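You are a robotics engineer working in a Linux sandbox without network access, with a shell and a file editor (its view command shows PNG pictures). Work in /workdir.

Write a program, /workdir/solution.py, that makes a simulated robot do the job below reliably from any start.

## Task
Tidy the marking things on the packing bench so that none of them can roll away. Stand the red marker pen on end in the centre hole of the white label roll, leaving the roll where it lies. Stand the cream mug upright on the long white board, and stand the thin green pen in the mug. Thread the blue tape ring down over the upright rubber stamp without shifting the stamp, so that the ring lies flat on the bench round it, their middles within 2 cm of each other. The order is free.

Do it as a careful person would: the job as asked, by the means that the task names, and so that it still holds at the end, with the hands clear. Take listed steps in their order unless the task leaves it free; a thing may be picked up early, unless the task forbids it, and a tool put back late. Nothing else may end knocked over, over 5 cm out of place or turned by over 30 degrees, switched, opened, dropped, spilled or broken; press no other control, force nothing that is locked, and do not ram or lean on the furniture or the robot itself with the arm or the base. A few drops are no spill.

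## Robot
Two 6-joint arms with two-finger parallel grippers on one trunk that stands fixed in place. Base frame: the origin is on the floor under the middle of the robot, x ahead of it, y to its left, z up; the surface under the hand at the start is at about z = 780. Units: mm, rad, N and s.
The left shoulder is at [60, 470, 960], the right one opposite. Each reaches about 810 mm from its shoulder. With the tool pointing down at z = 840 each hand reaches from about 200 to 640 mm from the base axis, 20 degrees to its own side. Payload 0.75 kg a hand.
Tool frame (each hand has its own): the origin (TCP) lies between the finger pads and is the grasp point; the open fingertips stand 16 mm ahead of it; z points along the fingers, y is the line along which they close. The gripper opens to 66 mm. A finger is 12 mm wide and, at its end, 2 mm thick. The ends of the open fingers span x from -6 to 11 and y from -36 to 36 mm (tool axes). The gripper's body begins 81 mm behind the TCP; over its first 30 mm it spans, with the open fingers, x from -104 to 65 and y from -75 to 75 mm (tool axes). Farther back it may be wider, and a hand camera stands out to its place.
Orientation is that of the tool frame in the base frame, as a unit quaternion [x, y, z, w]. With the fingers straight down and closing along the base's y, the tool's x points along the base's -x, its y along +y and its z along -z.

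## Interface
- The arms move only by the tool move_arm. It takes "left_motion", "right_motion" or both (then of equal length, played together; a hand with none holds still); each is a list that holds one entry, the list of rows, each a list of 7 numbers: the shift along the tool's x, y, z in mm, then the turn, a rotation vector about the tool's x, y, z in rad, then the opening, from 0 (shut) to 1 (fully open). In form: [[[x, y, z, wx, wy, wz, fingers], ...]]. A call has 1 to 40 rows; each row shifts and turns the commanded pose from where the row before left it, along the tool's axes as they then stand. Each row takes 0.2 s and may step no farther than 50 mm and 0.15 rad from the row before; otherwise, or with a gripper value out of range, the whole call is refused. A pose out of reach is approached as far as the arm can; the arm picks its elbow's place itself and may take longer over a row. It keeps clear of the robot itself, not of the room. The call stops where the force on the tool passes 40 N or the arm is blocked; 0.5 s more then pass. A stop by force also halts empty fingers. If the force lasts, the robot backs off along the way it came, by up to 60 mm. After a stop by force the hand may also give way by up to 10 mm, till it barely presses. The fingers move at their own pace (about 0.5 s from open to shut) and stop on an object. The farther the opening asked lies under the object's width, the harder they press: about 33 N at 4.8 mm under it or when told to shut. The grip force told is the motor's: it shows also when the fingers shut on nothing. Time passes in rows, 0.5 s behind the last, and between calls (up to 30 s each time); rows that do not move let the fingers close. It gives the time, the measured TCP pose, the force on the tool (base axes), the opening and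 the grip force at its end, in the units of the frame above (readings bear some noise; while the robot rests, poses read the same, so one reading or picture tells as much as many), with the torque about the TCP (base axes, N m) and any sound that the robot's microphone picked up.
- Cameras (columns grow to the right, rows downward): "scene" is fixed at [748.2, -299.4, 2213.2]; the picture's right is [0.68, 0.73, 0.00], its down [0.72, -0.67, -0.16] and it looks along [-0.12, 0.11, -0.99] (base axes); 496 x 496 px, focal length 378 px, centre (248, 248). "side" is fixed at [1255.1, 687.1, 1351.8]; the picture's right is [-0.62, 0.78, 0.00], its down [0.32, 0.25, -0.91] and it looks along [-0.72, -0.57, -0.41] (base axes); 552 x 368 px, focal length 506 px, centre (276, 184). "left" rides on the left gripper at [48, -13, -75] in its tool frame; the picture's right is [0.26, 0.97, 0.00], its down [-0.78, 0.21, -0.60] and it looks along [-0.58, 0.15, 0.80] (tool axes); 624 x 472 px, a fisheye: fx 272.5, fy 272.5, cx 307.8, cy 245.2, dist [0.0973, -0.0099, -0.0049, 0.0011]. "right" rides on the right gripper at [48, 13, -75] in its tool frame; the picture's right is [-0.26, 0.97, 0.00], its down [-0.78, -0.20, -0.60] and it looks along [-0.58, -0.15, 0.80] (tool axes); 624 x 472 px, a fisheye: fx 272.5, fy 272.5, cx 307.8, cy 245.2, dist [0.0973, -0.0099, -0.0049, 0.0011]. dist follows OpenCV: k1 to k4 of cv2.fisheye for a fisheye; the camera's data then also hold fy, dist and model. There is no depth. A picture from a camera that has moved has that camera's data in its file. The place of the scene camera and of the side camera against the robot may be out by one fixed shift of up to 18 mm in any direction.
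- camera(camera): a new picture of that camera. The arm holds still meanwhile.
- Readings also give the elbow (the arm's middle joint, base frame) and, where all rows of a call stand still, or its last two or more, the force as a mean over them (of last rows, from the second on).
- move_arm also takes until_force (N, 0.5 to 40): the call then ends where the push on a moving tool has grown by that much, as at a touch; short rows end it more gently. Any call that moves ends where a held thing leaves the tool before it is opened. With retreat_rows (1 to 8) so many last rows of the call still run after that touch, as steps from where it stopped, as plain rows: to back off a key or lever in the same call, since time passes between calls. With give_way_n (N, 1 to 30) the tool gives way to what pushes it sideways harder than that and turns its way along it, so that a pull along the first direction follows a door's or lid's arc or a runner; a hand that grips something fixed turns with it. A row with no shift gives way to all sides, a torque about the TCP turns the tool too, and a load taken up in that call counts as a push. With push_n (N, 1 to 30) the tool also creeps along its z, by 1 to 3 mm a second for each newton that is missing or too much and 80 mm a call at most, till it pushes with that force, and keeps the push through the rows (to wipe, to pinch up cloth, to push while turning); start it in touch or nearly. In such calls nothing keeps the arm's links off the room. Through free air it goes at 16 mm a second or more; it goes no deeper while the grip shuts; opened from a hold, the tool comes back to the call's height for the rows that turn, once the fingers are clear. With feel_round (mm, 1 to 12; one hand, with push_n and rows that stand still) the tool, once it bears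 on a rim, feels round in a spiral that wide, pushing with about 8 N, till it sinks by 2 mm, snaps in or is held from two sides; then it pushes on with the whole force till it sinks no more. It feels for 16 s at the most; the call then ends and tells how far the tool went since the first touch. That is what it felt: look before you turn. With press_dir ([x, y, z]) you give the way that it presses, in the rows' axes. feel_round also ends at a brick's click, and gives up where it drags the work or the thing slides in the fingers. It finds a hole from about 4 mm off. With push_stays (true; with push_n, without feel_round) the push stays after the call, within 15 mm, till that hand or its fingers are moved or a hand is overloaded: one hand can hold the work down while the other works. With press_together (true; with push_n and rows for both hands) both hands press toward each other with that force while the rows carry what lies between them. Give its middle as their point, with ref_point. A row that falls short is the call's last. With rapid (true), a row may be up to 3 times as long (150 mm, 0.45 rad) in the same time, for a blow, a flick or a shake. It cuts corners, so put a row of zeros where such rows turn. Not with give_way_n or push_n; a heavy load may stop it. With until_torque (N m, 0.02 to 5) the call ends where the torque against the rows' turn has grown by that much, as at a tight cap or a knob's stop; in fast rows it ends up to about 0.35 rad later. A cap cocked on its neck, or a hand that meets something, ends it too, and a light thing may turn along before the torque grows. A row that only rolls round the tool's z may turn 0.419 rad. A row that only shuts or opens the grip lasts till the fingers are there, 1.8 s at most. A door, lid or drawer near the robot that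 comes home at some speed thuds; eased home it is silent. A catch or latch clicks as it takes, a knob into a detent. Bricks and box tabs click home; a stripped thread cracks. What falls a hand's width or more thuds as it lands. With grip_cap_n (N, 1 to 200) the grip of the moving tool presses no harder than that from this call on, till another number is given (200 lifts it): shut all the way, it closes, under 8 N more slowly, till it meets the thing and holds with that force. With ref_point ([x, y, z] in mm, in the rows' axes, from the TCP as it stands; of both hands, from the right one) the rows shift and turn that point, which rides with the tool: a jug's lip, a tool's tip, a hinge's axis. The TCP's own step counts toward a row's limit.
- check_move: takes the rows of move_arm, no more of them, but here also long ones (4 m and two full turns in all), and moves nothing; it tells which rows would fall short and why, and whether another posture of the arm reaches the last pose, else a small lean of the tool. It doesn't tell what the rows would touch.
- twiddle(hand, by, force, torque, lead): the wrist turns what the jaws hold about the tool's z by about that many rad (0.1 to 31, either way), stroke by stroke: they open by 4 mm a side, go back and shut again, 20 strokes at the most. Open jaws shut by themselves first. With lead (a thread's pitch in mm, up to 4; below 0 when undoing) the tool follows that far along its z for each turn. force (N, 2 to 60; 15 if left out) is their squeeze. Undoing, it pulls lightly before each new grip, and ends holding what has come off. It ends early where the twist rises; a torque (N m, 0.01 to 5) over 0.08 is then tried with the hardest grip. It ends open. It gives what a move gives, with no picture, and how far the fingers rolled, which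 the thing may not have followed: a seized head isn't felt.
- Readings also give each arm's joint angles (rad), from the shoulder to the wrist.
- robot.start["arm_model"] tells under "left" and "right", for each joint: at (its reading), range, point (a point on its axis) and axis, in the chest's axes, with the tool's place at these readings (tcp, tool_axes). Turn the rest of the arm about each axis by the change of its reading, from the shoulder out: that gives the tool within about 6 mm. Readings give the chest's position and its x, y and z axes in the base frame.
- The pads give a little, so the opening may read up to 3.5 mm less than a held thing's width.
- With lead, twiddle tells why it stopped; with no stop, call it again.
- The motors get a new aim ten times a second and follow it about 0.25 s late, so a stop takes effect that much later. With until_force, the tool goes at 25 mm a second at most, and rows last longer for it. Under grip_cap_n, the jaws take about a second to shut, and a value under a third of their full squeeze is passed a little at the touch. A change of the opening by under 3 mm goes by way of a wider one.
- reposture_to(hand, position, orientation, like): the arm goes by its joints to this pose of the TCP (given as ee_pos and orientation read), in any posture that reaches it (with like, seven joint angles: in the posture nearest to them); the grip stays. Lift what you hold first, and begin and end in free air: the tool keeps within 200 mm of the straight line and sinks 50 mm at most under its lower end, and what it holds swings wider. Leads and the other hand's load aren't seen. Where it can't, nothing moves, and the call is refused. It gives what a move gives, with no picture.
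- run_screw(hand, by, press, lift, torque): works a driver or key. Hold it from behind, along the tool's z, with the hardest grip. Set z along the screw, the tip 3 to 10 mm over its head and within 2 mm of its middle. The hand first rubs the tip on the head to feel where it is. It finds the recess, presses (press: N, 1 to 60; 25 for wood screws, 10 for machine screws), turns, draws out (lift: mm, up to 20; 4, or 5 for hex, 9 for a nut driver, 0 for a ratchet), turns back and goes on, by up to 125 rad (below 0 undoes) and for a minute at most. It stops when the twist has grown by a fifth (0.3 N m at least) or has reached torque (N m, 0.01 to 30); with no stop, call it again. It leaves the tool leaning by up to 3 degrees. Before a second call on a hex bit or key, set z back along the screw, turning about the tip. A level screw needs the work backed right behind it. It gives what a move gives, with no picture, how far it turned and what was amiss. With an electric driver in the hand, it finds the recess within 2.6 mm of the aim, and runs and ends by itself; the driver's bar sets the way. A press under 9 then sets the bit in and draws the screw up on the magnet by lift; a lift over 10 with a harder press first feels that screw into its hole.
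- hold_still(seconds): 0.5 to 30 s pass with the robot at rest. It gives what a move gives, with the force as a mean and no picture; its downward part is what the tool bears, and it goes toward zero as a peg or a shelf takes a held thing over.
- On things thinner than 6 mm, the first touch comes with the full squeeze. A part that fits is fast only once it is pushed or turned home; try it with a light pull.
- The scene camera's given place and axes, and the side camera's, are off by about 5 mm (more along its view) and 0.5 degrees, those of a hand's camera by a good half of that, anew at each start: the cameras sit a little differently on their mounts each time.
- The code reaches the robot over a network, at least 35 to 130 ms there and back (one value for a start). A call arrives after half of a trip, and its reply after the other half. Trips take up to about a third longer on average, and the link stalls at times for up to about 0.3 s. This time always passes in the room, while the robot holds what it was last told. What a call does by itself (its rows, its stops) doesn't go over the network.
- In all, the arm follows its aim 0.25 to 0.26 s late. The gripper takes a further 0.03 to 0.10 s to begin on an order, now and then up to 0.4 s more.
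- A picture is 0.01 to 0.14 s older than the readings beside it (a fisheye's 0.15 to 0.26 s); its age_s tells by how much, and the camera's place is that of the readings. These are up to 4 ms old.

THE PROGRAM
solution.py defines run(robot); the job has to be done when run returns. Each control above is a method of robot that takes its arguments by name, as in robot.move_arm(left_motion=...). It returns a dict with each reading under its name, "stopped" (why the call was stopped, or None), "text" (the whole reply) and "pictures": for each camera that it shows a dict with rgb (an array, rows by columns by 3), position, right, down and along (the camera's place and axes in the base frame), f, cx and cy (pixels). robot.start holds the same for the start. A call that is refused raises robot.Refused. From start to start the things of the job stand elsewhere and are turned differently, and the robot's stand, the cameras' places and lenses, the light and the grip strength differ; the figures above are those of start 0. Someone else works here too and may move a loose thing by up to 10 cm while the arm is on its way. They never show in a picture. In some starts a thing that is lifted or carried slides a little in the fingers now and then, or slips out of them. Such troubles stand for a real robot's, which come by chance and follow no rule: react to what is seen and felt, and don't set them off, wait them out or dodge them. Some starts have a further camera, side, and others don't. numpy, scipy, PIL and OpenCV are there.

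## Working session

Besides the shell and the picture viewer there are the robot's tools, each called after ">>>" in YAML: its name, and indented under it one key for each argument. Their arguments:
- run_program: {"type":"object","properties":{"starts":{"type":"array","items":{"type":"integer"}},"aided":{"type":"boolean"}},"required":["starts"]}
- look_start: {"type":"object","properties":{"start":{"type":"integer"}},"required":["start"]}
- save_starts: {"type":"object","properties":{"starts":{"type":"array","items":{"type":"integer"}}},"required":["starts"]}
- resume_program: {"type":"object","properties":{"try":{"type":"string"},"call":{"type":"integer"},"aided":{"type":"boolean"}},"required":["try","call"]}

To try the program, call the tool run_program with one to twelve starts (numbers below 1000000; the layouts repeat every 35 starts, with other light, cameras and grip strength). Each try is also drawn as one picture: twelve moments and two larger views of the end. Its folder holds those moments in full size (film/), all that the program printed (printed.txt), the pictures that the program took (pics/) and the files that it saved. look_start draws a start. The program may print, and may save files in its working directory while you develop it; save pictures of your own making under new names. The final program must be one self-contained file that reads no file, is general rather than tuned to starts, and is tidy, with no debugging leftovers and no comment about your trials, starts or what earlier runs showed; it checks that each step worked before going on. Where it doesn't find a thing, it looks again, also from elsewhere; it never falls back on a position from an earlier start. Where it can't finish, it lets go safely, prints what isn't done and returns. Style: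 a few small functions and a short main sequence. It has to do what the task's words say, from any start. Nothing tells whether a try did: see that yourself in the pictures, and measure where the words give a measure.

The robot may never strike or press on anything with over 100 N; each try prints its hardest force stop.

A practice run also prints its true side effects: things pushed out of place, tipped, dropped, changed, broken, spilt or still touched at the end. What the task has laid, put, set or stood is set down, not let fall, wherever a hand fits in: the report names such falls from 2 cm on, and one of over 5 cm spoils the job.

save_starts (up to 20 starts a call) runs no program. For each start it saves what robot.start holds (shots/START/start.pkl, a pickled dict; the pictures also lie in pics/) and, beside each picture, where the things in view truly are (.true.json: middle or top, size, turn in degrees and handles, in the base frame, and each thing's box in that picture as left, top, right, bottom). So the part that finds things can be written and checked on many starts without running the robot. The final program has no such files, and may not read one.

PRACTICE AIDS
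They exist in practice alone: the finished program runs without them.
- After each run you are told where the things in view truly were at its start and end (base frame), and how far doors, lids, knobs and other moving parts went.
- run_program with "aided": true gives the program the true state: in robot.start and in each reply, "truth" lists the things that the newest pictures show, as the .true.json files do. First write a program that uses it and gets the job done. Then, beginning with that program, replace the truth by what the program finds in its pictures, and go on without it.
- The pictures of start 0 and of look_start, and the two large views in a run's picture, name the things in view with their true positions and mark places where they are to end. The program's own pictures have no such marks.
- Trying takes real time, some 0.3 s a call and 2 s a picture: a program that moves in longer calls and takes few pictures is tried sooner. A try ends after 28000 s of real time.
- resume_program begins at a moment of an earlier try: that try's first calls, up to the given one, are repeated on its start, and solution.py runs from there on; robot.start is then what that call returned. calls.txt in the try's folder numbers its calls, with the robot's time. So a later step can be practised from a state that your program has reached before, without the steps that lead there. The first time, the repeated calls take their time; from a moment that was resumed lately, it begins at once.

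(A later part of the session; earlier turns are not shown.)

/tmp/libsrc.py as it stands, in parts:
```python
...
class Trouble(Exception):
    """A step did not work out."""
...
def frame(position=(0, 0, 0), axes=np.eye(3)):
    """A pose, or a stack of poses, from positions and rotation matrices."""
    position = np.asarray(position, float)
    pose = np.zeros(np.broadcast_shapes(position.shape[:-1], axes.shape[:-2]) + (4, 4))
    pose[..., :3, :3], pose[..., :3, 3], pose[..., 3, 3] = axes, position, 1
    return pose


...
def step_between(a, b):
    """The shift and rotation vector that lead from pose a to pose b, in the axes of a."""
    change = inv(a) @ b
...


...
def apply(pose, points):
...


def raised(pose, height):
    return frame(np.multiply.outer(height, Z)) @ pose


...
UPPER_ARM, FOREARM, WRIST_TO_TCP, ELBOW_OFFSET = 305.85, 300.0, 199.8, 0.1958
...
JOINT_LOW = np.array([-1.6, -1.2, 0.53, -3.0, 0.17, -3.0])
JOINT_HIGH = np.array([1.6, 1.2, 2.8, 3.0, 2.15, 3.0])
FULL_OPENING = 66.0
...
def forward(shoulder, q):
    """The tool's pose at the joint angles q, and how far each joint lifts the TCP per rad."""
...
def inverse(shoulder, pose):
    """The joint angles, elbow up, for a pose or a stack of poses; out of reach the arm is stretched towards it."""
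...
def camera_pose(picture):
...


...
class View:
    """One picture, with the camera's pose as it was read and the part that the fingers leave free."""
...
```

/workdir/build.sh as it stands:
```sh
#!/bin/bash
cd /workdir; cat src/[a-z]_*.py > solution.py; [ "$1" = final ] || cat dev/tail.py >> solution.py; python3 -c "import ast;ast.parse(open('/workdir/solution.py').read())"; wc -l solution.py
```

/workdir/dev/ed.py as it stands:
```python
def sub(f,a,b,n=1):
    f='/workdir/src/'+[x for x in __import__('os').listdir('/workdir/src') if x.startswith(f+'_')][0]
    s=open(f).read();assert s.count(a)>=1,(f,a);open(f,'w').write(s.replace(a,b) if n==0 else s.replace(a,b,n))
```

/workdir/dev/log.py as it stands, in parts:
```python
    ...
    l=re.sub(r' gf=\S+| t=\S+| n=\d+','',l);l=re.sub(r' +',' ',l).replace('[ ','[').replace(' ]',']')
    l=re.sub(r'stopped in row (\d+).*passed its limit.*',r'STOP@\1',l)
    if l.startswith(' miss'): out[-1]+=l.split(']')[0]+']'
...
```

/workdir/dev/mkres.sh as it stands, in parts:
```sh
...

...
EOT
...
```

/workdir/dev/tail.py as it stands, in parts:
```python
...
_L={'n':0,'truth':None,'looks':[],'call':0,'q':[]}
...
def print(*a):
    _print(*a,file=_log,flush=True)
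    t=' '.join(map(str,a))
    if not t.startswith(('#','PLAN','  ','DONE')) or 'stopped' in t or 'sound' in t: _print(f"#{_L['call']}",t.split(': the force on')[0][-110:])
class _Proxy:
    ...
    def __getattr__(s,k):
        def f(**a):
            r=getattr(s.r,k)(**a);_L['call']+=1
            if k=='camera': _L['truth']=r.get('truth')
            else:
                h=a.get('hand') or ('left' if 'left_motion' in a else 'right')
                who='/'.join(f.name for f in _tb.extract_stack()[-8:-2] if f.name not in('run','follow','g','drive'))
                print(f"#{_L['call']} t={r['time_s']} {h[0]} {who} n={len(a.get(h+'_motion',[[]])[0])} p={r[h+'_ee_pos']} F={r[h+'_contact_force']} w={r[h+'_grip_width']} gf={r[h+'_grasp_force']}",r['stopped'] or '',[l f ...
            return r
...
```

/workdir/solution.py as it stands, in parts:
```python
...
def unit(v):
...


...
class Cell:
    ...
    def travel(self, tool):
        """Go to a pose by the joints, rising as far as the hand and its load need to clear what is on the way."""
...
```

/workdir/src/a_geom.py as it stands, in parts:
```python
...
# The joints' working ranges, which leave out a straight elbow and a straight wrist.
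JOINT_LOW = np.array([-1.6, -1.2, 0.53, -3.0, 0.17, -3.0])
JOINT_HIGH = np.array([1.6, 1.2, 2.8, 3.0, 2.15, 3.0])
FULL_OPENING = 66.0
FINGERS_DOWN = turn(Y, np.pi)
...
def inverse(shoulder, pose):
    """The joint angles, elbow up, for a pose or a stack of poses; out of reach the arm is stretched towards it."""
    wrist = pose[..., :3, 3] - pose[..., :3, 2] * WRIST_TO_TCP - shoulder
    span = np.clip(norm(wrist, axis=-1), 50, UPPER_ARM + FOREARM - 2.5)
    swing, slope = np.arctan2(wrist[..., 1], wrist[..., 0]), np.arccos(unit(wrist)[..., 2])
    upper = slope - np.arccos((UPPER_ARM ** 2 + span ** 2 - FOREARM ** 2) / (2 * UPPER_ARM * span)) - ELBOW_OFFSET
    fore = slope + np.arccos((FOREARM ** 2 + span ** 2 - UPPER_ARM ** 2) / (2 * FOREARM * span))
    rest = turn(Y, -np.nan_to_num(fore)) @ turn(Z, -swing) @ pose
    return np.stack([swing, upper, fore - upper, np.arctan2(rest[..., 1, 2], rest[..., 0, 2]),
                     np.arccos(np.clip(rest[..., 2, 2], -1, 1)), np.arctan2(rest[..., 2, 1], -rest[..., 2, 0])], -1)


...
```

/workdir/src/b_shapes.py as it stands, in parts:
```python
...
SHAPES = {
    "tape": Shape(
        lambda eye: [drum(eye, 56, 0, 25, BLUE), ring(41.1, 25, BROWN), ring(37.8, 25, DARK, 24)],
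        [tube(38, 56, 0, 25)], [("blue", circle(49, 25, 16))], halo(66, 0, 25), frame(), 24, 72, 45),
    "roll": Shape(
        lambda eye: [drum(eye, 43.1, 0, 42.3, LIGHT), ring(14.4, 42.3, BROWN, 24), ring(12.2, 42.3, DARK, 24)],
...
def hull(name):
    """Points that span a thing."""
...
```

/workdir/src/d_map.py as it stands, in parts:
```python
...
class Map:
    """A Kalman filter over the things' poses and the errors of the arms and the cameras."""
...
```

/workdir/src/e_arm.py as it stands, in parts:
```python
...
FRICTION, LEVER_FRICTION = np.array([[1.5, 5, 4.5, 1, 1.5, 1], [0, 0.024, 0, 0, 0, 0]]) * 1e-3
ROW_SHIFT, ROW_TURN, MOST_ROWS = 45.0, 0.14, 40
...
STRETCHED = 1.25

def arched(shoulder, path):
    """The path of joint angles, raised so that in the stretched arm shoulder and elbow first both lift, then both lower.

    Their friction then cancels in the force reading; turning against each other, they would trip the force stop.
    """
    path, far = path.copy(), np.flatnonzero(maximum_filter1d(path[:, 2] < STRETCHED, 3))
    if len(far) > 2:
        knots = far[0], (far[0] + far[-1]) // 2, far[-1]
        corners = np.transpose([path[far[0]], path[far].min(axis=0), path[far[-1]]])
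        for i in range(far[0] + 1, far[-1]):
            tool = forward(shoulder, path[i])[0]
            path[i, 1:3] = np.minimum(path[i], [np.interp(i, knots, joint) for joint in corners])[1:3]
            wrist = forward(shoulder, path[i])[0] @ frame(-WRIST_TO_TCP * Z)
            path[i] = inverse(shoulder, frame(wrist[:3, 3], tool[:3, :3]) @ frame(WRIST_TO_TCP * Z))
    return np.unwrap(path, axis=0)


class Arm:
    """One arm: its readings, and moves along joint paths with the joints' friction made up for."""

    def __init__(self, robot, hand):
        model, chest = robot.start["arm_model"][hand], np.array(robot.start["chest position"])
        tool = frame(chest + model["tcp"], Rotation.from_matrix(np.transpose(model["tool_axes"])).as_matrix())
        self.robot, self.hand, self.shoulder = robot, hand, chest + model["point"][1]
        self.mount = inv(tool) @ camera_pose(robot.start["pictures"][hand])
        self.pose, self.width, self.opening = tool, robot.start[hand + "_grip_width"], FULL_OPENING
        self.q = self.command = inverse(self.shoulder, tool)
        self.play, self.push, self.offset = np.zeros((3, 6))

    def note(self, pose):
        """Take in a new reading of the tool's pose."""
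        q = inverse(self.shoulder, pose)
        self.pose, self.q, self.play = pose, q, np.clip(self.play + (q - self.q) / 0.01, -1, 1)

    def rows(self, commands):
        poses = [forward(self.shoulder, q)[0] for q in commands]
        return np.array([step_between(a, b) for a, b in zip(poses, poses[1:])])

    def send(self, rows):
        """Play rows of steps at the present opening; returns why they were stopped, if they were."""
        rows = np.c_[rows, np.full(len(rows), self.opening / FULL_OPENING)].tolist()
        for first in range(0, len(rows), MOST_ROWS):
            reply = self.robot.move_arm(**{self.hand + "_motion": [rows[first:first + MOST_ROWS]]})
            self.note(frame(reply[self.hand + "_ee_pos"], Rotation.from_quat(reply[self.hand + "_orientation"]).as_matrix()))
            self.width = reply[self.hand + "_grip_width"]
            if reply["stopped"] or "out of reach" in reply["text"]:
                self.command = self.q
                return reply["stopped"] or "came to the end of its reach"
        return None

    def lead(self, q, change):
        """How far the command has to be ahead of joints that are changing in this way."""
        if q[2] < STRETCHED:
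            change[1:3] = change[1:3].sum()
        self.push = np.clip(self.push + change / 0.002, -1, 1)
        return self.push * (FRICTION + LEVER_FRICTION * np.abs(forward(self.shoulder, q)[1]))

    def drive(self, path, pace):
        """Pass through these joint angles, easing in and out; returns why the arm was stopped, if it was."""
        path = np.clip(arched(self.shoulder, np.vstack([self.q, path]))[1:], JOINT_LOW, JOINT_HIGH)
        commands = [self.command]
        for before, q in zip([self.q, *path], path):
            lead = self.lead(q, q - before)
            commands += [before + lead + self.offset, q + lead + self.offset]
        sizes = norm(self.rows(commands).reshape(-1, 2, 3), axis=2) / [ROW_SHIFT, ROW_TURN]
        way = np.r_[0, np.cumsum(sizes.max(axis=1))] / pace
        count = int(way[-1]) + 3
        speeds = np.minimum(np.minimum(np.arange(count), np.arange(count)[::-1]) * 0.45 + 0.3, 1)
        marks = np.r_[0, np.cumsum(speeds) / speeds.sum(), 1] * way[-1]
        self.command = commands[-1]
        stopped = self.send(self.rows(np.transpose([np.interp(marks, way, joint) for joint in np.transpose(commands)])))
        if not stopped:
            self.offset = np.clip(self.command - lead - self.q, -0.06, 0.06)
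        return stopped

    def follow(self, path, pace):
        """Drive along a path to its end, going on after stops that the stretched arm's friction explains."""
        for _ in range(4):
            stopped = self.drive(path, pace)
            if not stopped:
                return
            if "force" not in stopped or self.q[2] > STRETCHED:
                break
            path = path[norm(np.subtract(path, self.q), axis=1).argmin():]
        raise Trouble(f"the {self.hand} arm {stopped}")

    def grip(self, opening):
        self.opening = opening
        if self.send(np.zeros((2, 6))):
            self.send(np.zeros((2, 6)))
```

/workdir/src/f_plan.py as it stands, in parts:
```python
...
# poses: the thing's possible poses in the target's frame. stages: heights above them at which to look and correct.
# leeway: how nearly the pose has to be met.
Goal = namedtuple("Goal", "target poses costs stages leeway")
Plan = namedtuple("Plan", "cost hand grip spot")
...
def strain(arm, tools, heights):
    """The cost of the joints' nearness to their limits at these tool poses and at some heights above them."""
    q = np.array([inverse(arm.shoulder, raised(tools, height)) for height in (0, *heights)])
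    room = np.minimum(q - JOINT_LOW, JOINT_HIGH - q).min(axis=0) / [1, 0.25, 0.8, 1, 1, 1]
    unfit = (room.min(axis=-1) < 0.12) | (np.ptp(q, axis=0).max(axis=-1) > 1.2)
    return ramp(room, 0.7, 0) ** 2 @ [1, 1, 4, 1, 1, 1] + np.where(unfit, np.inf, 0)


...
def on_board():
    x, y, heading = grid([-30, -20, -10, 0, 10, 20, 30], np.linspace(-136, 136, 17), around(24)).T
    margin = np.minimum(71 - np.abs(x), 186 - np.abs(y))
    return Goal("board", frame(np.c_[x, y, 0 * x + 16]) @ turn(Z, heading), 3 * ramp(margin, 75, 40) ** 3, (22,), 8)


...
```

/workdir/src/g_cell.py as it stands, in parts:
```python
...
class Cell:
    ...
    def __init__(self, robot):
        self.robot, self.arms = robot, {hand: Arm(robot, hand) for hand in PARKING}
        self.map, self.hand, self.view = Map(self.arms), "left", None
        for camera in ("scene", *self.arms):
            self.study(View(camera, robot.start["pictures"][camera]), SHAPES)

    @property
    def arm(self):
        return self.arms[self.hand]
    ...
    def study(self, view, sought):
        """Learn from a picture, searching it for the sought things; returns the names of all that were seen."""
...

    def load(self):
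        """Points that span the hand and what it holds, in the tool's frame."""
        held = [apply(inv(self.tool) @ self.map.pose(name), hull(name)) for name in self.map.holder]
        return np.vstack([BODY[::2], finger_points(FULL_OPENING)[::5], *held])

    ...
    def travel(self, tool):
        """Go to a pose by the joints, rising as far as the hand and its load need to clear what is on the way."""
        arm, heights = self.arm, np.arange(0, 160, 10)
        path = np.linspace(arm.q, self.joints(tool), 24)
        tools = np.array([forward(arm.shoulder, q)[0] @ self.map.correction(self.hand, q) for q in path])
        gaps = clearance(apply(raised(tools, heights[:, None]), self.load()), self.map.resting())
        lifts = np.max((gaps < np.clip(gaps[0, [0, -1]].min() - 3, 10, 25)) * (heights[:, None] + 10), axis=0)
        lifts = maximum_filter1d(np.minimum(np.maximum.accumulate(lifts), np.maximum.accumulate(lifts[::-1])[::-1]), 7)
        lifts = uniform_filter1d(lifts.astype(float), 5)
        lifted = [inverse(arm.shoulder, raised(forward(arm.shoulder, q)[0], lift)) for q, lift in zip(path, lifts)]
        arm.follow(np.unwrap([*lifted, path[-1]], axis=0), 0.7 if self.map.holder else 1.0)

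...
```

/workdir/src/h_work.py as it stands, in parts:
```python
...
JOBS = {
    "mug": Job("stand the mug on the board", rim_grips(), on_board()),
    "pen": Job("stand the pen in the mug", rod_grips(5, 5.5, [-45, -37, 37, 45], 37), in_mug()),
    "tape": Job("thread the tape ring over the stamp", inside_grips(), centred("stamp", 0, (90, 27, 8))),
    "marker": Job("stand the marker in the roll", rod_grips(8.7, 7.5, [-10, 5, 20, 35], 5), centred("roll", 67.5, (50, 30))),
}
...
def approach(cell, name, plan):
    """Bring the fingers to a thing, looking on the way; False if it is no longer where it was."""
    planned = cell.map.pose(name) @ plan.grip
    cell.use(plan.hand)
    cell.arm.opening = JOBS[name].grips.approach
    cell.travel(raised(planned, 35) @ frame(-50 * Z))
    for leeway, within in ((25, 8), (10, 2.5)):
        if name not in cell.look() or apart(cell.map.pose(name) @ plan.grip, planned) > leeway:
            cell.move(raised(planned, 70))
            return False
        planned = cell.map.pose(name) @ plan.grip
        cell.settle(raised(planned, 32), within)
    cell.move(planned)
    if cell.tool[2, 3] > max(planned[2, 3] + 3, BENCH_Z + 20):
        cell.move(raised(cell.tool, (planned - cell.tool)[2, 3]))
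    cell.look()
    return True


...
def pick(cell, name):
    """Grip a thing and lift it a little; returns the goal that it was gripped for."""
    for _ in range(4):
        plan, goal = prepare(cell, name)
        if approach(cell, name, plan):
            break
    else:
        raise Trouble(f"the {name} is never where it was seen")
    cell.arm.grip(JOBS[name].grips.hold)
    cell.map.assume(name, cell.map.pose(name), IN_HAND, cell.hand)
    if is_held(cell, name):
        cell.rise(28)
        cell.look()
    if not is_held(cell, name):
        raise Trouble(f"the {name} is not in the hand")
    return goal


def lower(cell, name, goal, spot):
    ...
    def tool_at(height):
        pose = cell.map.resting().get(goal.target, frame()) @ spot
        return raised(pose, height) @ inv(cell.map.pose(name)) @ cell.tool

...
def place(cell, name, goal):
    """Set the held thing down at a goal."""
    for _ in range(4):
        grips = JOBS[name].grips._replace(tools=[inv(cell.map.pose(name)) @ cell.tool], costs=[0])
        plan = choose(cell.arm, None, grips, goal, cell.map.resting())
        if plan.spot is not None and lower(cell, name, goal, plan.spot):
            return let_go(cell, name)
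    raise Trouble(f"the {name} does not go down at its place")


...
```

View /workdir/runs/013_start14/film.png

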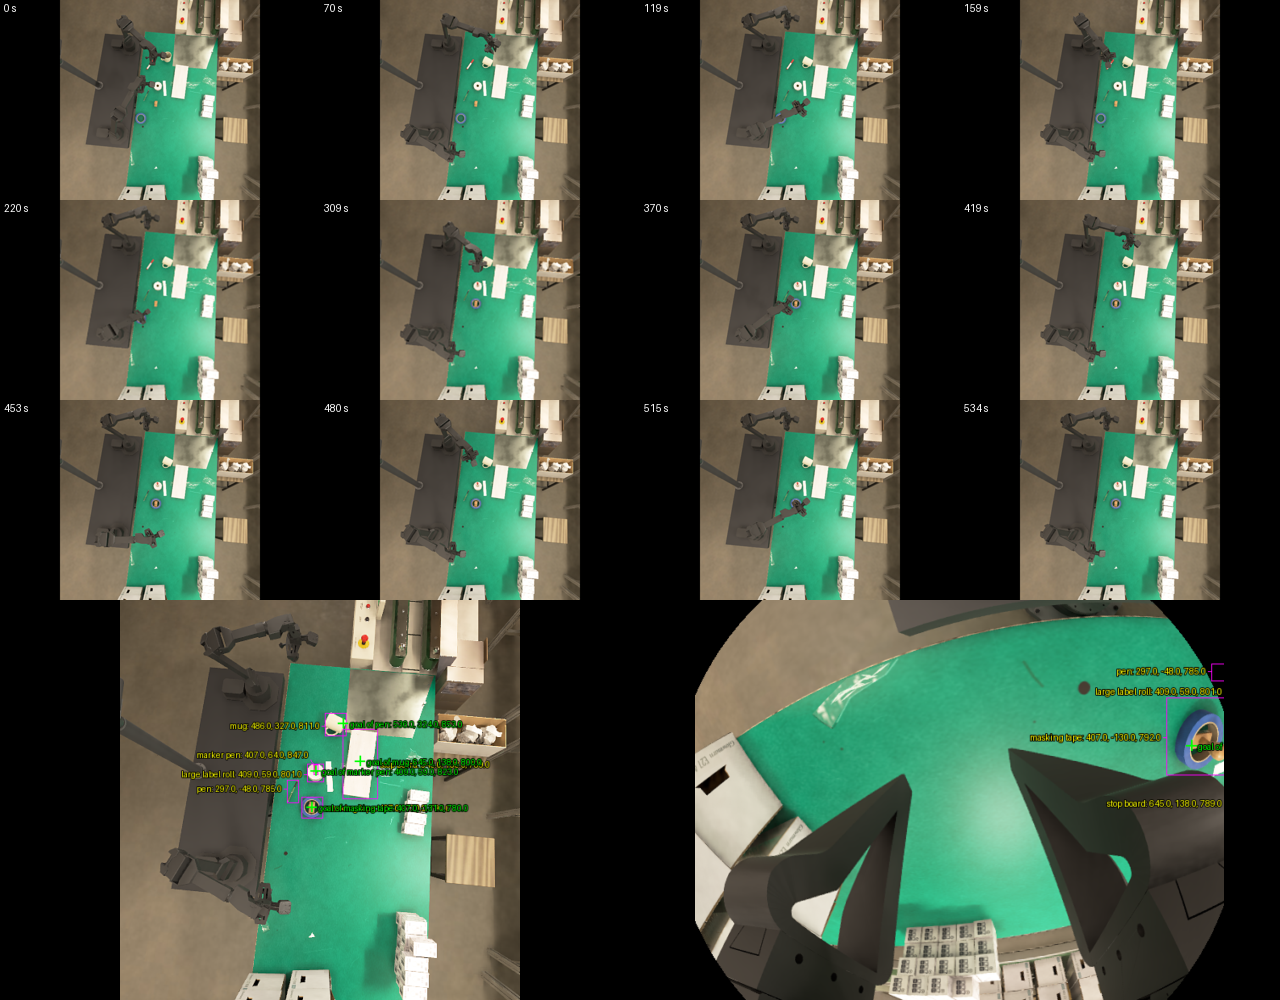

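```bash
cd /workdir; cp -r src src_v3; cat > /tmp/e1.py <<'EOF'
from ed import sub
import re
sub('a',"JOINT_LOW = np.array([-1.6, -1.2, 0.53,","JOINT_LOW = np.array([-1.6, -1.2, 0.5,")
sub('a',"FULL_OPENING = 66.0","FULL_REACH = (UPPER_ARM + FOREARM) * np.cos((JOINT_LOW[2] - ELBOW_OFFSET) / 2)\nFULL_OPENING = 66.0")
sub('a',"50, UPPER_ARM + FOREARM - 2.5)","50, FULL_REACH)")
sub('f',"/ [1, 0.25, 0.8, 1, 1, 1]","/ [1, 0.25, 0.9, 1, 1, 1]")
s=open('/workdir/src/e_arm.py').read()
a=s.index('def arched');b=s.index('class Arm:')
s=s[:a]+'''class Arm:
    """One arm: its readings, and moves along joint paths with the joints' friction made up for."""

    def __init__(self, robot, hand):
        model, chest = robot.start["arm_model"][hand], np.array(robot.start["chest position"])
        tool = frame(chest + model["tcp"], Rotation.from_matrix(np.transpose(model["tool_axes"])).as_matrix())
        self.robot, self.hand, self.shoulder = robot, hand, chest + model["point"][1]
        self.mount = inv(tool) @ camera_pose(robot.start["pictures"][hand])
        self.pose, self.reply, self.opening = tool, robot.start, FULL_OPENING
        self.q = self.command = inverse(self.shoulder, tool)
        self.play, self.push, self.offset = np.zeros((3, 6))

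    @property
    def width(self):
        return self.reply[self.hand + "_grip_width"]

    def note(self, pose):
        """Take in a new reading of the tool's pose."""
        q = inverse(self.shoulder, pose)
        self.pose, self.q, self.play = pose, q, np.clip(self.play + (q - self.q) / 0.01, -1, 1)

    def take(self, reply):
        """Take in the reply to a move; returns why the move was stopped, if it was."""
        self.reply = reply
        self.note(frame(reply[self.hand + "_ee_pos"], Rotation.from_quat(reply[self.hand + "_orientation"]).as_matrix()))
        if reply["stopped"] or "out of reach" in reply["text"]:
            self.command = self.q
            return reply["stopped"] or "came to the end of its reach"
        return None

    def send(self, rows):
        """Play rows of steps at the present opening."""
        rows = np.c_[rows, np.full(len(rows), self.opening / FULL_OPENING)].tolist()
        for first in range(0, len(rows), MOST_ROWS):
            stopped = self.take(self.robot.move_arm(**{self.hand + "_motion": [rows[first:first + MOST_ROWS]]}))
            if stopped:
                return stopped
        return None

    def steps(self, commands):
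        poses = [forward(self.shoulder, q)[0] for q in commands]
        return np.array([step_between(a, b) for a, b in zip(poses, poses[1:])])

    def by_rows(self, commands, pace):
        """Pass through these commands, easing in and out."""
        sizes = norm(self.steps(commands).reshape(-1, 2, 3), axis=2) / [ROW_SHIFT, ROW_TURN]
        way = np.r_[0, np.cumsum(sizes.max(axis=1))] / pace
        count = int(way[-1]) + 3
        speeds = np.minimum(np.minimum(np.arange(count), np.arange(count)[::-1]) * 0.45 + 0.3, 1)
        marks = np.r_[0, np.cumsum(speeds) / speeds.sum(), 1] * way[-1]
        self.command = commands[-1]
        return self.send(self.steps(np.transpose([np.interp(marks, way, joint) for joint in np.transpose(commands)])))

    def by_joints(self, command):
        """Turn all joints evenly to a command near the present one."""
        pose = forward(self.shoulder, command)[0]
        try:
            reply = self.robot.reposture_to(
                hand=self.hand, position=pose[:3, 3].tolist(), like=self.reply[self.hand + "_joint angles"],
                orientation=Rotation.from_matrix(pose[:3, :3]).as_quat().tolist())
        except self.robot.Refused as refusal:
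            return f"was refused: {refusal}"
        self.command = command
        return self.take(reply)

    def lead(self, q, change):
        """How far the command has to be ahead of joints that are changing in this way."""
        self.push = np.clip(self.push + change / 0.002, -1, 1)
        return self.push * (FRICTION + LEVER_FRICTION * np.abs(forward(self.shoulder, q)[1]))

    def drive(self, leg, pace, stiff):
        """Pass through these joint angles; returns why the arm was stopped, if it was."""
        commands = [self.command]
        for before, q in zip([self.q, *leg], leg):
            lead = self.lead(q, q - before)
            commands += [before + lead + self.offset, q + lead + self.offset]
        if stiff:
            stopped = norm(commands[1] - commands[0]) > 0.01 and self.by_joints(commands[1]) or self.by_joints(commands[-1])
        else:
            stopped = self.by_rows(commands, pace)
        if not stopped:
            self.offset = np.clip(self.command - lead - self.q, -0.06, 0.06)
        return stopped

    def follow(self, path, pace):
        """Drive along a path of joint angles.

        Where shoulder and elbow of the stretched arm turn against each other, their friction reads as a force
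        that would stop the rows, so there the arm goes by its joints, in short legs.
        """
        path = np.clip(path, JOINT_LOW, JOINT_HIGH)
        elbows = np.r_[self.q[2], path[:, 2]]
        for leg in np.split(path, [i for i in range(3, len(path), 3) if elbows[i - 3:i + 4].min() < STRETCHED]):
            stretched = min(self.q[2], leg[:, 2].min()) < STRETCHED
            stiff = stretched and np.diff([self.q, *leg], axis=0)[:, 1:3].prod(axis=1).min() < 0
            stopped = self.drive(leg, pace, stiff)
            if stopped and stretched and "left the tool" not in stopped:
                stopped = self.drive(leg[-1:], pace, not stiff)
            if stopped:
                raise Trouble(f"the {self.hand} arm {stopped}")

    def grip(self, opening):
        self.opening = opening
        if self.send(np.zeros((2, 6))):
            self.send(np.zeros((2, 6)))


'''
open('/workdir/src/e_arm.py','w').write(s)
sub('g','''            self.study(View(camera, robot.start["pictures"][camera]), SHAPES)
''','''            self.study(View(camera, robot.start["pictures"][camera]), SHAPES)
        for arm in self.arms.values():
            arm.by_joints(arm.command)
''')
sub('g',"arm.follow(np.unwrap([*lifted, path[-1]], axis=0),","arm.follow(np.unwrap([*lifted[1:], path[-1]], axis=0),")
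sub('g','''self.map, self.hand, self.view = Map(self.arms), "left", None''','''self.map, self.hand, self.view, self.gripped = Map(self.arms), "left", None, None''')
sub('g','''    def load(self):''','''    def in_hand(self, name, slack=0):
        """The held thing's pose in the tool's frame; a turn in the fingers by less than the slack is left out."""
        pose = inv(self.tool) @ self.map.pose(name)
        if slack and norm(step_between(self.gripped, pose)[3:]) < slack:
            pose[:3, :3] = self.gripped[:3, :3]
        return pose

    def load(self):''')
sub('g',"apply(inv(self.tool) @ self.map.pose(name), hull(name))","apply(self.in_hand(name), hull(name))")
sub('f','''# leeway: how nearly the pose has to be met.
Goal = namedtuple("Goal", "target poses costs stages leeway")''','''# leeway: how nearly the place has to be met. slack: the tilt from which the thing rights itself as it is set down.
Goal = namedtuple("Goal", "target poses costs stages leeway slack", defaults=[0])''')
sub('f',"** 3, (22,), 8)","** 3, (22,), 8, 0.3)")
sub('h',"    cell.arm.opening = JOBS[name].grips.approach\n","    cell.arm.grip(JOBS[name].grips.approach)\n")
sub('h',"IN_HAND, cell.hand)\n","IN_HAND, cell.hand)\n    cell.gripped = cell.in_hand(name)\n")
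sub('h',"raised(pose, height) @ inv(cell.map.pose(name)) @ cell.tool","raised(pose, height) @ inv(cell.in_hand(name, goal.slack))")
sub('h',"tools=[inv(cell.map.pose(name)) @ cell.tool]","tools=[inv(cell.in_hand(name, goal.slack))]")
t=open('/workdir/dev/tail.py').read()
t=t.replace("_tb.extract_stack()[-8:-2] if f.name not in('run','follow','g','drive')","_tb.extract_stack()[-9:-1] if f.name not in('run','follow','g','drive','send','by_rows')")
t=t.replace("            r=getattr(s.r,k)(**a);_L['call']+=1","            try: r=getattr(s.r,k)(**a)\n            except s.Refused as e: print('REFUSED',k,e);raise\n            _L['call']+=1")
open('/workdir/dev/tail.py','w').write(t)
EOF
cd dev; PYTHONPATH=. python3 /tmp/e1.py; cd ..; ./build.sh; python3 -c "
import pickle;s=pickle.load(open('shots/0/start.pkl','rb'));print([k for k in s])"
```

```text
1279 solution.py
['stopped', 'text', 'time_s', 'left_ee_pos', 'left_orientation', 'left_contact_force', 'left_wrist_torque', 'left_grip_width', 'left_grasp_force', 'left_joint angles', 'left_elbow', 'right_ee_pos', 'right_orientation', 'right_contact_force', 'right_wrist_torque', 'right_grip_width', 'right_grasp_force', 'right_joint angles', 'right_elbow', 'chest position', 'chest axes', 'pictures', 'arm_model']
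```

>>> run_program:
  starts: [37,9,14]
  aided: true

```text
start 37: the program crashed; ended at 101 s after 55 calls; force stops 6, the hardest at 40 N; side effects: mug is still touched; picture: runs/017_start37/film.png
truly, at the start (base frame, mm): marker pen middle [327.0, 142.0, 789.0], turned 166.0 degrees; large label roll middle [410.0, 50.0, 801.0], turned -90.0 degrees; mug middle [281.0, 295.0, 827.0], turned 121.0 degrees; stop board middle [714.0, 101.0, 789.0], turned 157.0 degrees; pen middle [279.0, 21.0, 785.0], turned -161.0 degrees; masking tape middle [256.0, -171.0, 792.0], turned -146.0 degrees; packing bench top top [550.0, -440.0, 780.0], turned -90.0 degrees; rubber stamp middle [429.0, -149.0, 819.0], turned -90.0 degrees; backing paper strip middle [485.0, 0.0, 780.0], its own corners [[457.0, 82.0, 780.0], [484.0, -86.0, 781.0], [513.0, -82.0, 781.0], [487.0, 86.0, 780.0]], 100% lying open
truly, at the end (base frame, mm): marker pen middle [327.0, 142.0, 789.0], turned 166.0 degrees; large label roll middle [410.0, 50.0, 801.0], turned -90.0 degrees; mug middle [736.0, 176.0, 937.0], turned 18.0 degrees; stop board middle [714.0, 101.0, 789.0], turned 157.0 degrees; pen middle [279.0, 21.0, 785.0], turned -161.0 degrees; masking tape middle [256.0, -171.0, 792.0], turned -146.0 degrees; packing bench top top [550.0, -440.0, 780.0], turned -90.0 degrees; backing paper strip middle [485.0, 0.0, 780.0], its own corners [[457.0, 82.0, 780.0], [484.0, -86.0, 781.0], [513.0, -82.0, 781.0], [487.0, 86.0, 780.0]], 100% lying open; bulb box flap middle [914.0, -71.0, 804.0], turned to 0.0 degrees (shut 0.0, open 150.0); bulb box middle [962.0, -73.0, 807.0], turned -93.0 degrees; bulb box flap middle [901.0, -128.0, 804.0], turned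 to 0.0 degrees (shut 0.0, open 150.0)
truly, parts that move: bulb box flap turns from 0 (shut) to 150 (open) degrees: 0 at the start, 0 to 0 on the way, 0 at the end; bulb box flap turns from 0 (shut) to 150 (open) degrees: 0 at the start, 0 to 0 on the way, 0 at the end; bulb box flap turns from 0 (shut) to 150 (open) degrees: 0 at the start, 0 to 0 on the way, 0 at the end
F=[-30.2, 15.4, -8.2] w=3.6 gf=23.8 stopped (left hand)
#55 lace/lower/travel n=7 p=[710.6, 204.9, 997.6] F=[-26.7, 13.7, -7.9] w=3.6 gf=23.8 stopped in row 5 (left hand)
Traceback (most recent call last):
  File "solution.py", line 1152, in empty_hand
    return place(cell, name, on_bench(name, cell.map.resting()))
  File "solution.py", line 1142, in place
    if plan.spot is not None and lower(cell, name, goal, plan.spot):
                                 ~~~~~^^^^^^^^^^^^^^^^^^^^^^^^^^^^^
  File "solution.py", line 1107, in lower
    cell.travel(tool_at(top))
    ~~~~~~~~~~~^^^^^^^^^^^^^^
  File "solution.py", line 979, in travel
    arm.follow(np.unwrap([*lifted[1:], path[-1]], axis=0), 0.7 if self.map.holder else 1.0)
    ~~~~~~~~~~^^^^^^^^^^^^^^^^^^^^^^^^^^^^^^^^^^^^^^^^^^^^^^^^^^^^^^^^^^^^^^^^^^^^^^^^^^^^^
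  File "solution.py", line 749, in follow
    raise Trouble(f"the {self.hand} arm {stopped}")
<run_path>.Trouble: the left arm stopped in row 5 (left hand): the force on the tool passed its limit at 40 N (the readings are from after the stop); the commanded pose is now the measured one

During handling of the above exception, another exception occurred:

Traceback (most recent call last):
  File "solution.py", line 1278, in run
    try: _run(_Proxy(robot));_print('picks',_L.get('picks'))
         ~~~~^^^^^^^^^^^^^^^
  File "solution.py", line 1209, in run
    if ready and any(attempt(cell, name) for _ in range(3)):
                 ~~~^^^^^^^^^^^^^^^^^^^^^^^^^^^^^^^^^^^^^^^
  File "solution.py", line 1209, in <genexpr>
    if ready and any(attempt(cell, name) for _ in range(3)):
                     ~~~~~~~^^^^^^^^^^^^
  File "solution.py", line 1198, in attempt
    if step():
       ~~~~^^
  File "solution.py", line 1196, in <lambda>
    for step in (lambda: place(cell, name, pick(cell, name)), lambda: empty_hand(cell, name), lambda: is_done(cell, name)):
                                                                      ~~~~~~~~~~^^^^^^^^^^^^
  File "solution.py", line 1157, in empty_hand
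    cell.arm.drive([cell.joints(raised(cell.tool, -drops[np.argmax(gaps < 0)]))], 0.3)
    ~~~~~~~~~~~~~~^^^^^^^^^^^^^^^^^^^^^^^^^^^^^^^^^^^^^^^^^^^^^^^^^^^^^^^^^^^^^^^^^^^^
TypeError: Arm.drive() missing 1 required positional argument: 'stiff'

start 9: the program crashed; ended at 75 s after 36 calls; force stops 4, the hardest at 40 N; side effects: mug is still touched; mug does not stay where it was left; picture: runs/017_start9/film.png
truly, at the start (base frame, mm): marker pen middle [339.0, 114.0, 789.0], turned -87.0 degrees; large label roll middle [410.0, 100.0, 801.0], turned -90.0 degrees; mug middle [275.0, 420.0, 827.0], turned 167.0 degrees; stop board middle [732.0, 127.0, 789.0], turned 150.0 degrees; pen middle [255.0, -4.0, 785.0], turned 87.0 degrees; masking tape middle [304.0, -269.0, 792.0], turned 167.0 degrees; packing bench top top [550.0, -390.0, 780.0], turned -90.0 degrees; rubber stamp middle [414.0, -161.0, 819.0], turned -90.0 degrees; backing paper strip middle [485.0, 50.0, 780.0], its own corners [[457.0, 132.0, 780.0], [484.0, -36.0, 781.0], [513.0, -32.0, 781.0], [487.0, 136.0, 780.0]], 100% lying open
truly, at the end (base frame, mm): marker pen middle [339.0, 114.0, 789.0], turned -87.0 degrees; large label roll middle [410.0, 100.0, 801.0], turned -90.0 degrees; mug middle [698.0, 88.0, 871.0], turned -77.0 degrees; stop board middle [732.0, 127.0, 789.0], turned 150.0 degrees; pen middle [255.0, -4.0, 785.0], turned 87.0 degrees; masking tape middle [304.0, -269.0, 792.0], turned 167.0 degrees; packing bench top top [550.0, -390.0, 780.0], turned -90.0 degrees; backing paper strip middle [485.0, 50.0, 780.0], its own corners [[457.0, 132.0, 780.0], [484.0, -36.0, 781.0], [513.0, -32.0, 781.0], [487.0, 136.0, 780.0]], 100%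 lying open; bulb box flap middle [914.0, -21.0, 804.0], turned to 0.0 degrees (shut 0.0, open 150.0); bulb box flap middle [901.0, -78.0, 804.0], turned to 0.0 degrees (shut 0.0, open 150.0); bulb box middle [962.0, -23.0, 807.0], turned -93.0 degrees; bulb box middle [949.0, -80.0, 807.0], turned -93.0 degrees; bulb box flap middle [903.0, -139.0, 804.0], turned to 0.0 degrees (shut 0.0, open 150.0); bulb box middle [951.0, -141.0, 807.0], turned -94.0 degrees; bulb box flap middle [892.0, -196.0, 804.0], turned to 0.0 degrees (shut 0.0, open 150.0); bulb box middle [940.0, -198.0, 807.0], turned -94.0 degrees
truly, parts that move: bulb box flap turns from 0 (shut) to 150 (open) degrees: 0 at the start, 0 to 0 on the way, 0 at the end; bulb box flap turns from 0 (shut) to 150 (open) degrees: 0 at the start, 0 to 0 on the way, 0 at the end; bulb box flap turns from 0 (shut) to 150 (open) degrees: 0 at the start, 0 to 0 on the way, 0 at the end; bulb box flap turns from 0 (shut) to 150 (open) degrees: 0 at the start, 0 to 0 on the way, 0 at the end; bulb box flap turns from 0 (shut) to 150 (open) degrees: 0 at the start, 0 to 0 on the way, 0 at the end
=[-28.1, 15.5, -4.0] w=5.4 gf=28.0 stopped in row 8 (left hand)
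#32 While trying to stand the mug on the board: the left arm stopped in row 8 (left hand)
#34 empty_hand/rise/move n=5 p=[709.9, 138.8, 917.9] F=[6.2, -1.3, 2.5] w=5.4 gf=27.9 stopped in row 4 (left hand)
#36 pty_hand/rise/move/by_joints n=0 p=[708.3, 138.8, 919.8] F=[-7.6, 4.0, -1.8] w=5.4 gf=28.3 stopped (left hand)
Traceback (most recent call last):
  File "solution.py", line 1151, in empty_hand
    cell.rise(40)
    ~~~~~~~~~^^^^
  File "solution.py", line 961, in rise
    self.move(goal, 0.4)
    ~~~~~~~~~^^^^^^^^^^^
  File "solution.py", line 1267, in g
    r=_move(s,tool,*a,**k);T=s.tool
  File "solution.py", line 954, in move
    self.arm.follow([self.joints(pose) for pose in line], pace)
    ~~~~~~~~~~~~~~~^^^^^^^^^^^^^^^^^^^^^^^^^^^^^^^^^^^^^^^^^^^^
  File "solution.py", line 749, in follow
    raise Trouble(f"the {self.hand} arm {stopped}")
<run_path>.Trouble: the left arm stopped (left hand): the force on the tool passed its limit at 40 N (the readings are from after the stop); the commanded pose is now the measured one

During handling of the above exception, another exception occurred:

Traceback (most recent call last):
  File "solution.py", line 1278, in run
    try: _run(_Proxy(robot));_print('picks',_L.get('picks'))
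         ~~~~^^^^^^^^^^^^^^^
  File "solution.py", line 1209, in run
    if ready and any(attempt(cell, name) for _ in range(3)):
                 ~~~^^^^^^^^^^^^^^^^^^^^^^^^^^^^^^^^^^^^^^^
  File "solution.py", line 1209, in <genexpr>
    if ready and any(attempt(cell, name) for _ in range(3)):
                     ~~~~~~~^^^^^^^^^^^^
  File "solution.py", line 1198, in attempt
    if step():
       ~~~~^^
  File "solution.py", line 1196, in <lambda>
    for step in (lambda: place(cell, name, pick(cell, name)), lambda: empty_hand(cell, name), lambda: is_done(cell, name)):
                                                                      ~~~~~~~~~~^^^^^^^^^^^^
  File "solution.py", line 1157, in empty_hand
    cell.arm.drive([cell.joints(raised(cell.tool, -drops[np.argmax(gaps < 0)]))], 0.3)
    ~~~~~~~~~~~~~~^^^^^^^^^^^^^^^^^^^^^^^^^^^^^^^^^^^^^^^^^^^^^^^^^^^^^^^^^^^^^^^^^^^^
TypeError: Arm.drive() missing 1 required positional argument: 'stiff'

start 14: the program ran to its end; ended at 265 s after 160 calls; force stops 0; side effects: none; picture: runs/017_start14/film.png
truly, at the start (base frame, mm): marker pen middle [300.0, 304.0, 789.0], turned 62.0 degrees; large label roll middle [409.0, 59.0, 801.0], turned 95.0 degrees; mug middle [468.0, 381.0, 827.0], turned -153.0 degrees; stop board middle [645.0, 138.0, 789.0], turned 177.0 degrees; pen middle [297.0, -48.0, 785.0], turned 71.0 degrees; masking tape middle [266.0, -299.0, 792.0], turned -28.0 degrees; packing bench top top [550.0, -390.0, 780.0], turned -90.0 degrees; rubber stamp middle [407.0, -131.0, 819.0], turned -90.0 degrees; backing paper strip middle [485.0, 50.0, 780.0], its own corners [[457.0, 132.0, 780.0], [484.0, -36.0, 781.0], [513.0, -32.0, 781.0], [487.0, 136.0, 780.0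]], 100% lying open
truly, at the end (base frame, mm): marker pen middle [408.0, 63.0, 847.0], turned -96.0 degrees; large label roll middle [409.0, 59.0, 801.0], turned 95.0 degrees; mug middle [656.0, 224.0, 845.0], turned -73.0 degrees; stop board middle [645.0, 138.0, 789.0], turned 177.0 degrees; pen middle [669.0, 250.0, 870.0], turned 31.0 degrees; masking tape middle [406.0, -131.0, 792.0], turned 22.0 degrees; packing bench top top [550.0, -390.0, 780.0], turned -90.0 degrees
truly, parts that move: bulb box flap turns from 0 (shut) to 150 (open) degrees: 0 at the start, 0 to 0 on the way, 0 at the end; bulb box flap turns from 0 (shut) to 150 (open) degrees: 0 at the start, 0 to 0 on the way, 0 at the end; bulb box flap turns from 0 (shut) to 150 (open) degrees: 0 at the start, 0 to 0 on the way, 0 at the end
picks  mug pen tape marker
```

```bash
cd /workdir; sed -i "s/l=re.sub(r'stopped in row/l=re.sub(r'stopped \\\\(\\\\w+ hand.*passed its limit.*','STOP',l);l=re.sub(r'stopped in row/" dev/log.py; python3 dev/log.py 017_start37 14 55 | cut -c1-200; python3 dev/log.py 017_start9 14 36 | cut -c1-200
```

```text
#14 l approach/settle/move p[253,272,903] F[3,-5,-8] w=36.1  miss [0.7 1.4 -0.9]
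#15 l pick/approach/move p[252,268,876] F[2,-2,6] w=36.1  miss [-0.4 -3.2 3.9]
#16 l pick/approach/move p[252,268,872] F[1,-3,6] w=36.1  miss [-0.2 -0.1 -0.4]
#17 LOOK6 left [] fNone mug q0.98 [-3.8 2.9 0.6] tilt 0/0 
#18 l pick/grip p[252,268,871] F[1,-4,8] w=5.6 
#19 l pick/rise/move p[250,270,895] F[-1,1,-11] w=3.4  miss [-2.5 1.9 -3.9]
#20 LOOK7 left [] f0.97 mug* q0.8 [-2.9 3.2 15.8] tilt 6/7 
PLAN left board 3.35 lean -43 [-1.05 0.33 1.9 0.34 1.6 -2.84] grip [12. 24. 96.] -> [727. 219. 892.] -44 [-0.41 0.97 0.74 0.3 0.7 -0.43] 0.0s
#21 l place/lower/travel p[276,250,916] F[5,-7,0] w=0.0 stopped in row 5 (left hand): the held thing left the tool; the commanded pose is now the measured one 
While trying to stand the mug on the board: the left arm stopped in row 5 (left hand): the held thing left the tool; the commanded pose is now the measured one
#22 l empty_hand/let_go/grip p[274,252,916] F[5,-6,0] w=28.0 
#23 l let_go/rise/move p[273,255,967] F[0,2,-8] w=28.0  miss [-1.4 2.9 5.7]
DONE? mug False
#24 l prepare/insp/travel p[288,288,1111] F[10,-8,9] w=28.0 
#25 LOOK8 left ['mug'] f0.67 mug q0.8 [-3.5 3.6 0.6] tilt 0/0 
PLAN left board 5.46 lean -45 [-1.14 0.35 1.98 0.36 1.53 -2.78] grip [18. 31. 94.] -> [729. 228. 889.] -45 [-0.4 0.95 0.8 0.31 0.64 -0.44] 0.9s
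PLAN none right board 0.0s
#26 l pick/approach/grip p[287,288,1110] F[9,-7,6] w=36.1 
#27 l pick/approach/travel p[224,223,941] F[-3,9,0] w=36.1 
#28 LOOK9 left [] f0.97 mug q0.79 [-4.5 3.2 0.6] tilt 0/0 
#29 l approach/settle/move p[228,258,902] F[6,-15,-4] w=36.1  miss [-0.1 0.6 -2.4]
#30 LOOK10 left [] f0.85 mug q0.96 [-4.5 3.2 0.5] tilt 0/0 
#31 l pick/approach/move p[228,258,874] F[1,-3,6] w=36.1  miss [0.6 -0.3 2.8]
#32 LOOK11 left [] f0.78 mug q0.99 [-4.3 3.2 0.6] tilt 0/0 
#33 l pick/grip p[228,258,874] F[0,-2,6] w=5.9 
#34 l pick/rise/move p[227,258,896] F[1,1,-12] w=4.2  miss [-1. 1. -6.3]
#35 LOOK12 left [] f0.82 mug* q0.95 [-5.8 3.7 1.] tilt 5/4 
PLAN left board 2.42 lean -44 [-1.16 0.32 1.93 0.35 1.59 -2.85] grip [10. 34. 99.] -> [720. 228. 895.] -45 [-0.4 0.91 0.87 0.31 0.63 -0.45] 0.0s
#36 l place/lower/travel p[471,154,919] F[-14,12,-3] w=3.6 
#37 l place/lower/travel/by_joints p[544,149,909] F[-19,13,-3] w=3.6 
#38 l place/lower/travel/by_joints p[616,163,925] F[-22,14,-4] w=3.6 
#39 l place/lower/travel/by_joints p[683,191,938] F[-25,14,-4] w=3.6 
#40 l place/lower/travel/by_joints p[723,218,937] F[-28,13,-4] w=3.6 
#41 LOOK13 left [] f0.77 mug* q0.78 [-6.7 11. -0.9] tilt 6/4 
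#42 LOOK14 scene [] fNone board q0.99 [-5.1 4.6 -1.] tilt 0/0MISSED ['mug']
#43 l place/lower/move/by_joints p[726,216,939] F[23,-9,-4] w=3.6 
#44 l place/lower/move/by_joints p[723,215,932] F[36,-17,-4] w=3.6 
#45 l place/lower/move/by_joints p[720,216,930] F[-27,13,-5] w=3.6 STOP
#46 l place/lower/move p[721,215,935] F[-18,8,-5] w=3.6 STOP@8
While trying to stand the mug on the board: the left arm STOP@8
#47 l empty_hand/rise/move p[722,214,939] F[10,-5,4] w=3.6 STOP@6
#48 l empty_hand/rise/move/by_joints p[721,214,938] F[2,0,-11] w=3.6 
#49 l empty_hand/rise/move/by_joints p[719,214,944] F[8,-3,-14] w=3.6 
#50 l empty_hand/rise/move p[721,217,988] F[15,-7,3] w=3.6 STOP@5
#51 l empty_hand/rise/move/by_joints p[720,217,991] F[-23,10,-9] w=3.6 
#52 l empty_hand/rise/move/by_joints p[721,217,987] F[2,-1,0] w=3.6  miss [0.9 1. 11.6]
PLAN left None 3.73 lean -48 [-0.41 0.84 0.72 0.25 0.78 -0.46] grip [17. 33. 101.] -> [357. -27. 881.] -38 [-1.15 0.55 1.52 0.65 0.57 -1.08] 0.0s
#53 l empty_hand/place/lower/travel/by_joints p[721,217,986] F[22,-9,-4] w=3.6 
#54 l empty_hand/place/lower/travel/by_joints p[717,214,987] F[-30,15,-8] w=3.6 STOP
#55 l empty_hand/place/lower/travel p[711,205,998] F[-27,14,-8] w=3.6 STOP@5

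#14 l approach/settle/move p[321,387,910] F[14,1,-4] w=35.9  miss [1.2 1.6 -2.8]
#15 LOOK5 left [] f0.77 mug q0.98 [4. -0.7 0.8] tilt 0/0
#16 l approach/settle/move p[321,385,911] F[14,2,-6] w=35.9  miss [1.3 -0.6 -0.4]
#17 l pick/approach/move p[320,385,882] F[3,-1,6] w=35.9  miss [0.3 -0.8 3.3]
#18 l pick/approach/move p[320,385,879] F[2,0,6] w=35.9  miss [-0.1 0.2 -0.2]
#19 LOOK6 left [] fNone mug q0.96 [3.8 -0.6 0.9] tilt 0/0
#20 l pick/grip p[319,385,878] F[4,2,7] w=6.2 
#21 l pick/rise/move p[318,386,902] F[0,0,-12] w=5.9  miss [-1.8 0.2 -4.9]
#22 LOOK7 left [] fNone mug* q0.95 [2.7 -1.2 -0.2] tilt 4/2
PLAN left board 4.28 lean -52 [0.02 0.35 1.93 -0.47 1.65 2.6] grip [-29. 19. 95.] -> [716. 139. 891.] -50 [-0.48 1.01 0.72 0.07 0.55 -0.08] 0.0s
#23 l place/lower/travel p[503,340,899] F[-17,4,-2] w=5.9 
#24 l place/lower/travel/by_joints p[564,310,896] F[-20,6,-4] w=5.9 
#25 l place/lower/travel/by_joints p[619,270,903] F[-22,8,-4] w=5.9 
#26 l place/lower/travel/by_joints p[664,224,917] F[-25,11,-4] w=5.9 
#27 l place/lower/travel/by_joints p[698,173,930] F[-27,13,-4] w=5.7 
#28 l place/lower/travel/by_joints p[712,137,917] F[1,-1,3] w=5.4 
#29 LOOK8 left [] f0.6 mug* q0.88 [3.8 1.9 -1.8] tilt 4/5|board q1.0 [6.2 -1.4 -0.9] tilt 0/0 
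#30 l place/lower/move/by_joints p[712,136,912] F[1,-1,-8] w=5.4 
#31 l place/lower/move/by_joints p[710,138,905] F[-27,14,-5] w=5.4 STOP
#32 l place/lower/move p[711,138,906] F[-28,16,-4] w=5.4 STOP@8
While trying to stand the mug on the board: the left arm STOP@8
#33 l empty_hand/rise/move p[712,137,918] F[24,-12,-17] w=5.4 
#34 l empty_hand/rise/move p[710,139,918] F[6,-1,2] w=5.4 STOP@4
#35 l empty_hand/rise/move/by_joints p[709,139,920] F[10,-6,-10] w=5.4 
#36 l empty_hand/rise/move/by_joints p[708,139,920] F[-8,4,-2] w=5.4 STOP
```

```bash
cd /workdir; grep -n "LOOK7" runs/017_start9/log.txt | cut -c1-50; dev/mkres.sh 017_start9 7 <<'EOF'
A=c.arm
q0=np.array([-0.48,0.88,0.74,0.07,0.65,-0.08])
c.travel(forward(A.shoulder,q0)[0])
out=open('exp.txt','w')
d=unit((A.pose[:3,3]-A.shoulder)*[1,1,0])
def fr(): F=np.array(A.reply['left_contact_force']);return f"({F@d:4.0f},{F[2]:3.0f})"
def go(kind,d2,d3,n=3):
    f0=fr();j0=np.array(A.reply['left_joint angles']);t0=A.reply['time_s']
    cmd=A.command+np.array([0,d2,d3,0,-d2-d3,0])*1e-3
    if kind=='J': s=A.by_joints(cmd)
    else:
        rows=A.steps(np.linspace(A.command,cmd,n+1));A.command=cmd;s=A.send(rows)
    j=np.array(A.reply['left_joint angles'])
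    _print(kind,n,d2,d3,f0,'->',fr(),'dq',((j-j0)[[1,3]]*1e3).round(),'e',((A.command[1:3]-j[[1,3]])*1e3).round(),'q-j',((A.q[1:3]-j[[1,3]])*1e3).round(),'q3',j[3],round(A.reply['time_s']-t0,1),(s or '')[:16],file=out,flush=True)
    return s
base=A.command.copy()
def home():
    for _ in range(4):
        if not A.by_joints(base): break
for kind,n in (('J',0),('R',2),('R',8)):
    for a in (30,100,300):
        home()
        for sg in (1,-1,1,-1):
            go(kind,-sg*(a/2+44),sg*(a+9),n)
home()
for k in range(12): go('R',6,0,1)
for k in range(8): go('R',0,3,1)
for k in range(12): go('R',0,-3,1)
for k in range(14): go('R',-6,0,1)
for k in range(12): go('R',0,3,1)
EOF
sed -i "s/ or 'stopped' in t or 'sound' in t: _print/ or 'sound' in t: _print/" solution.py dev/tail.py
```

```text
32:#22 LOOK7 left [] 0.7s fing=None | tape q0.96 [
```

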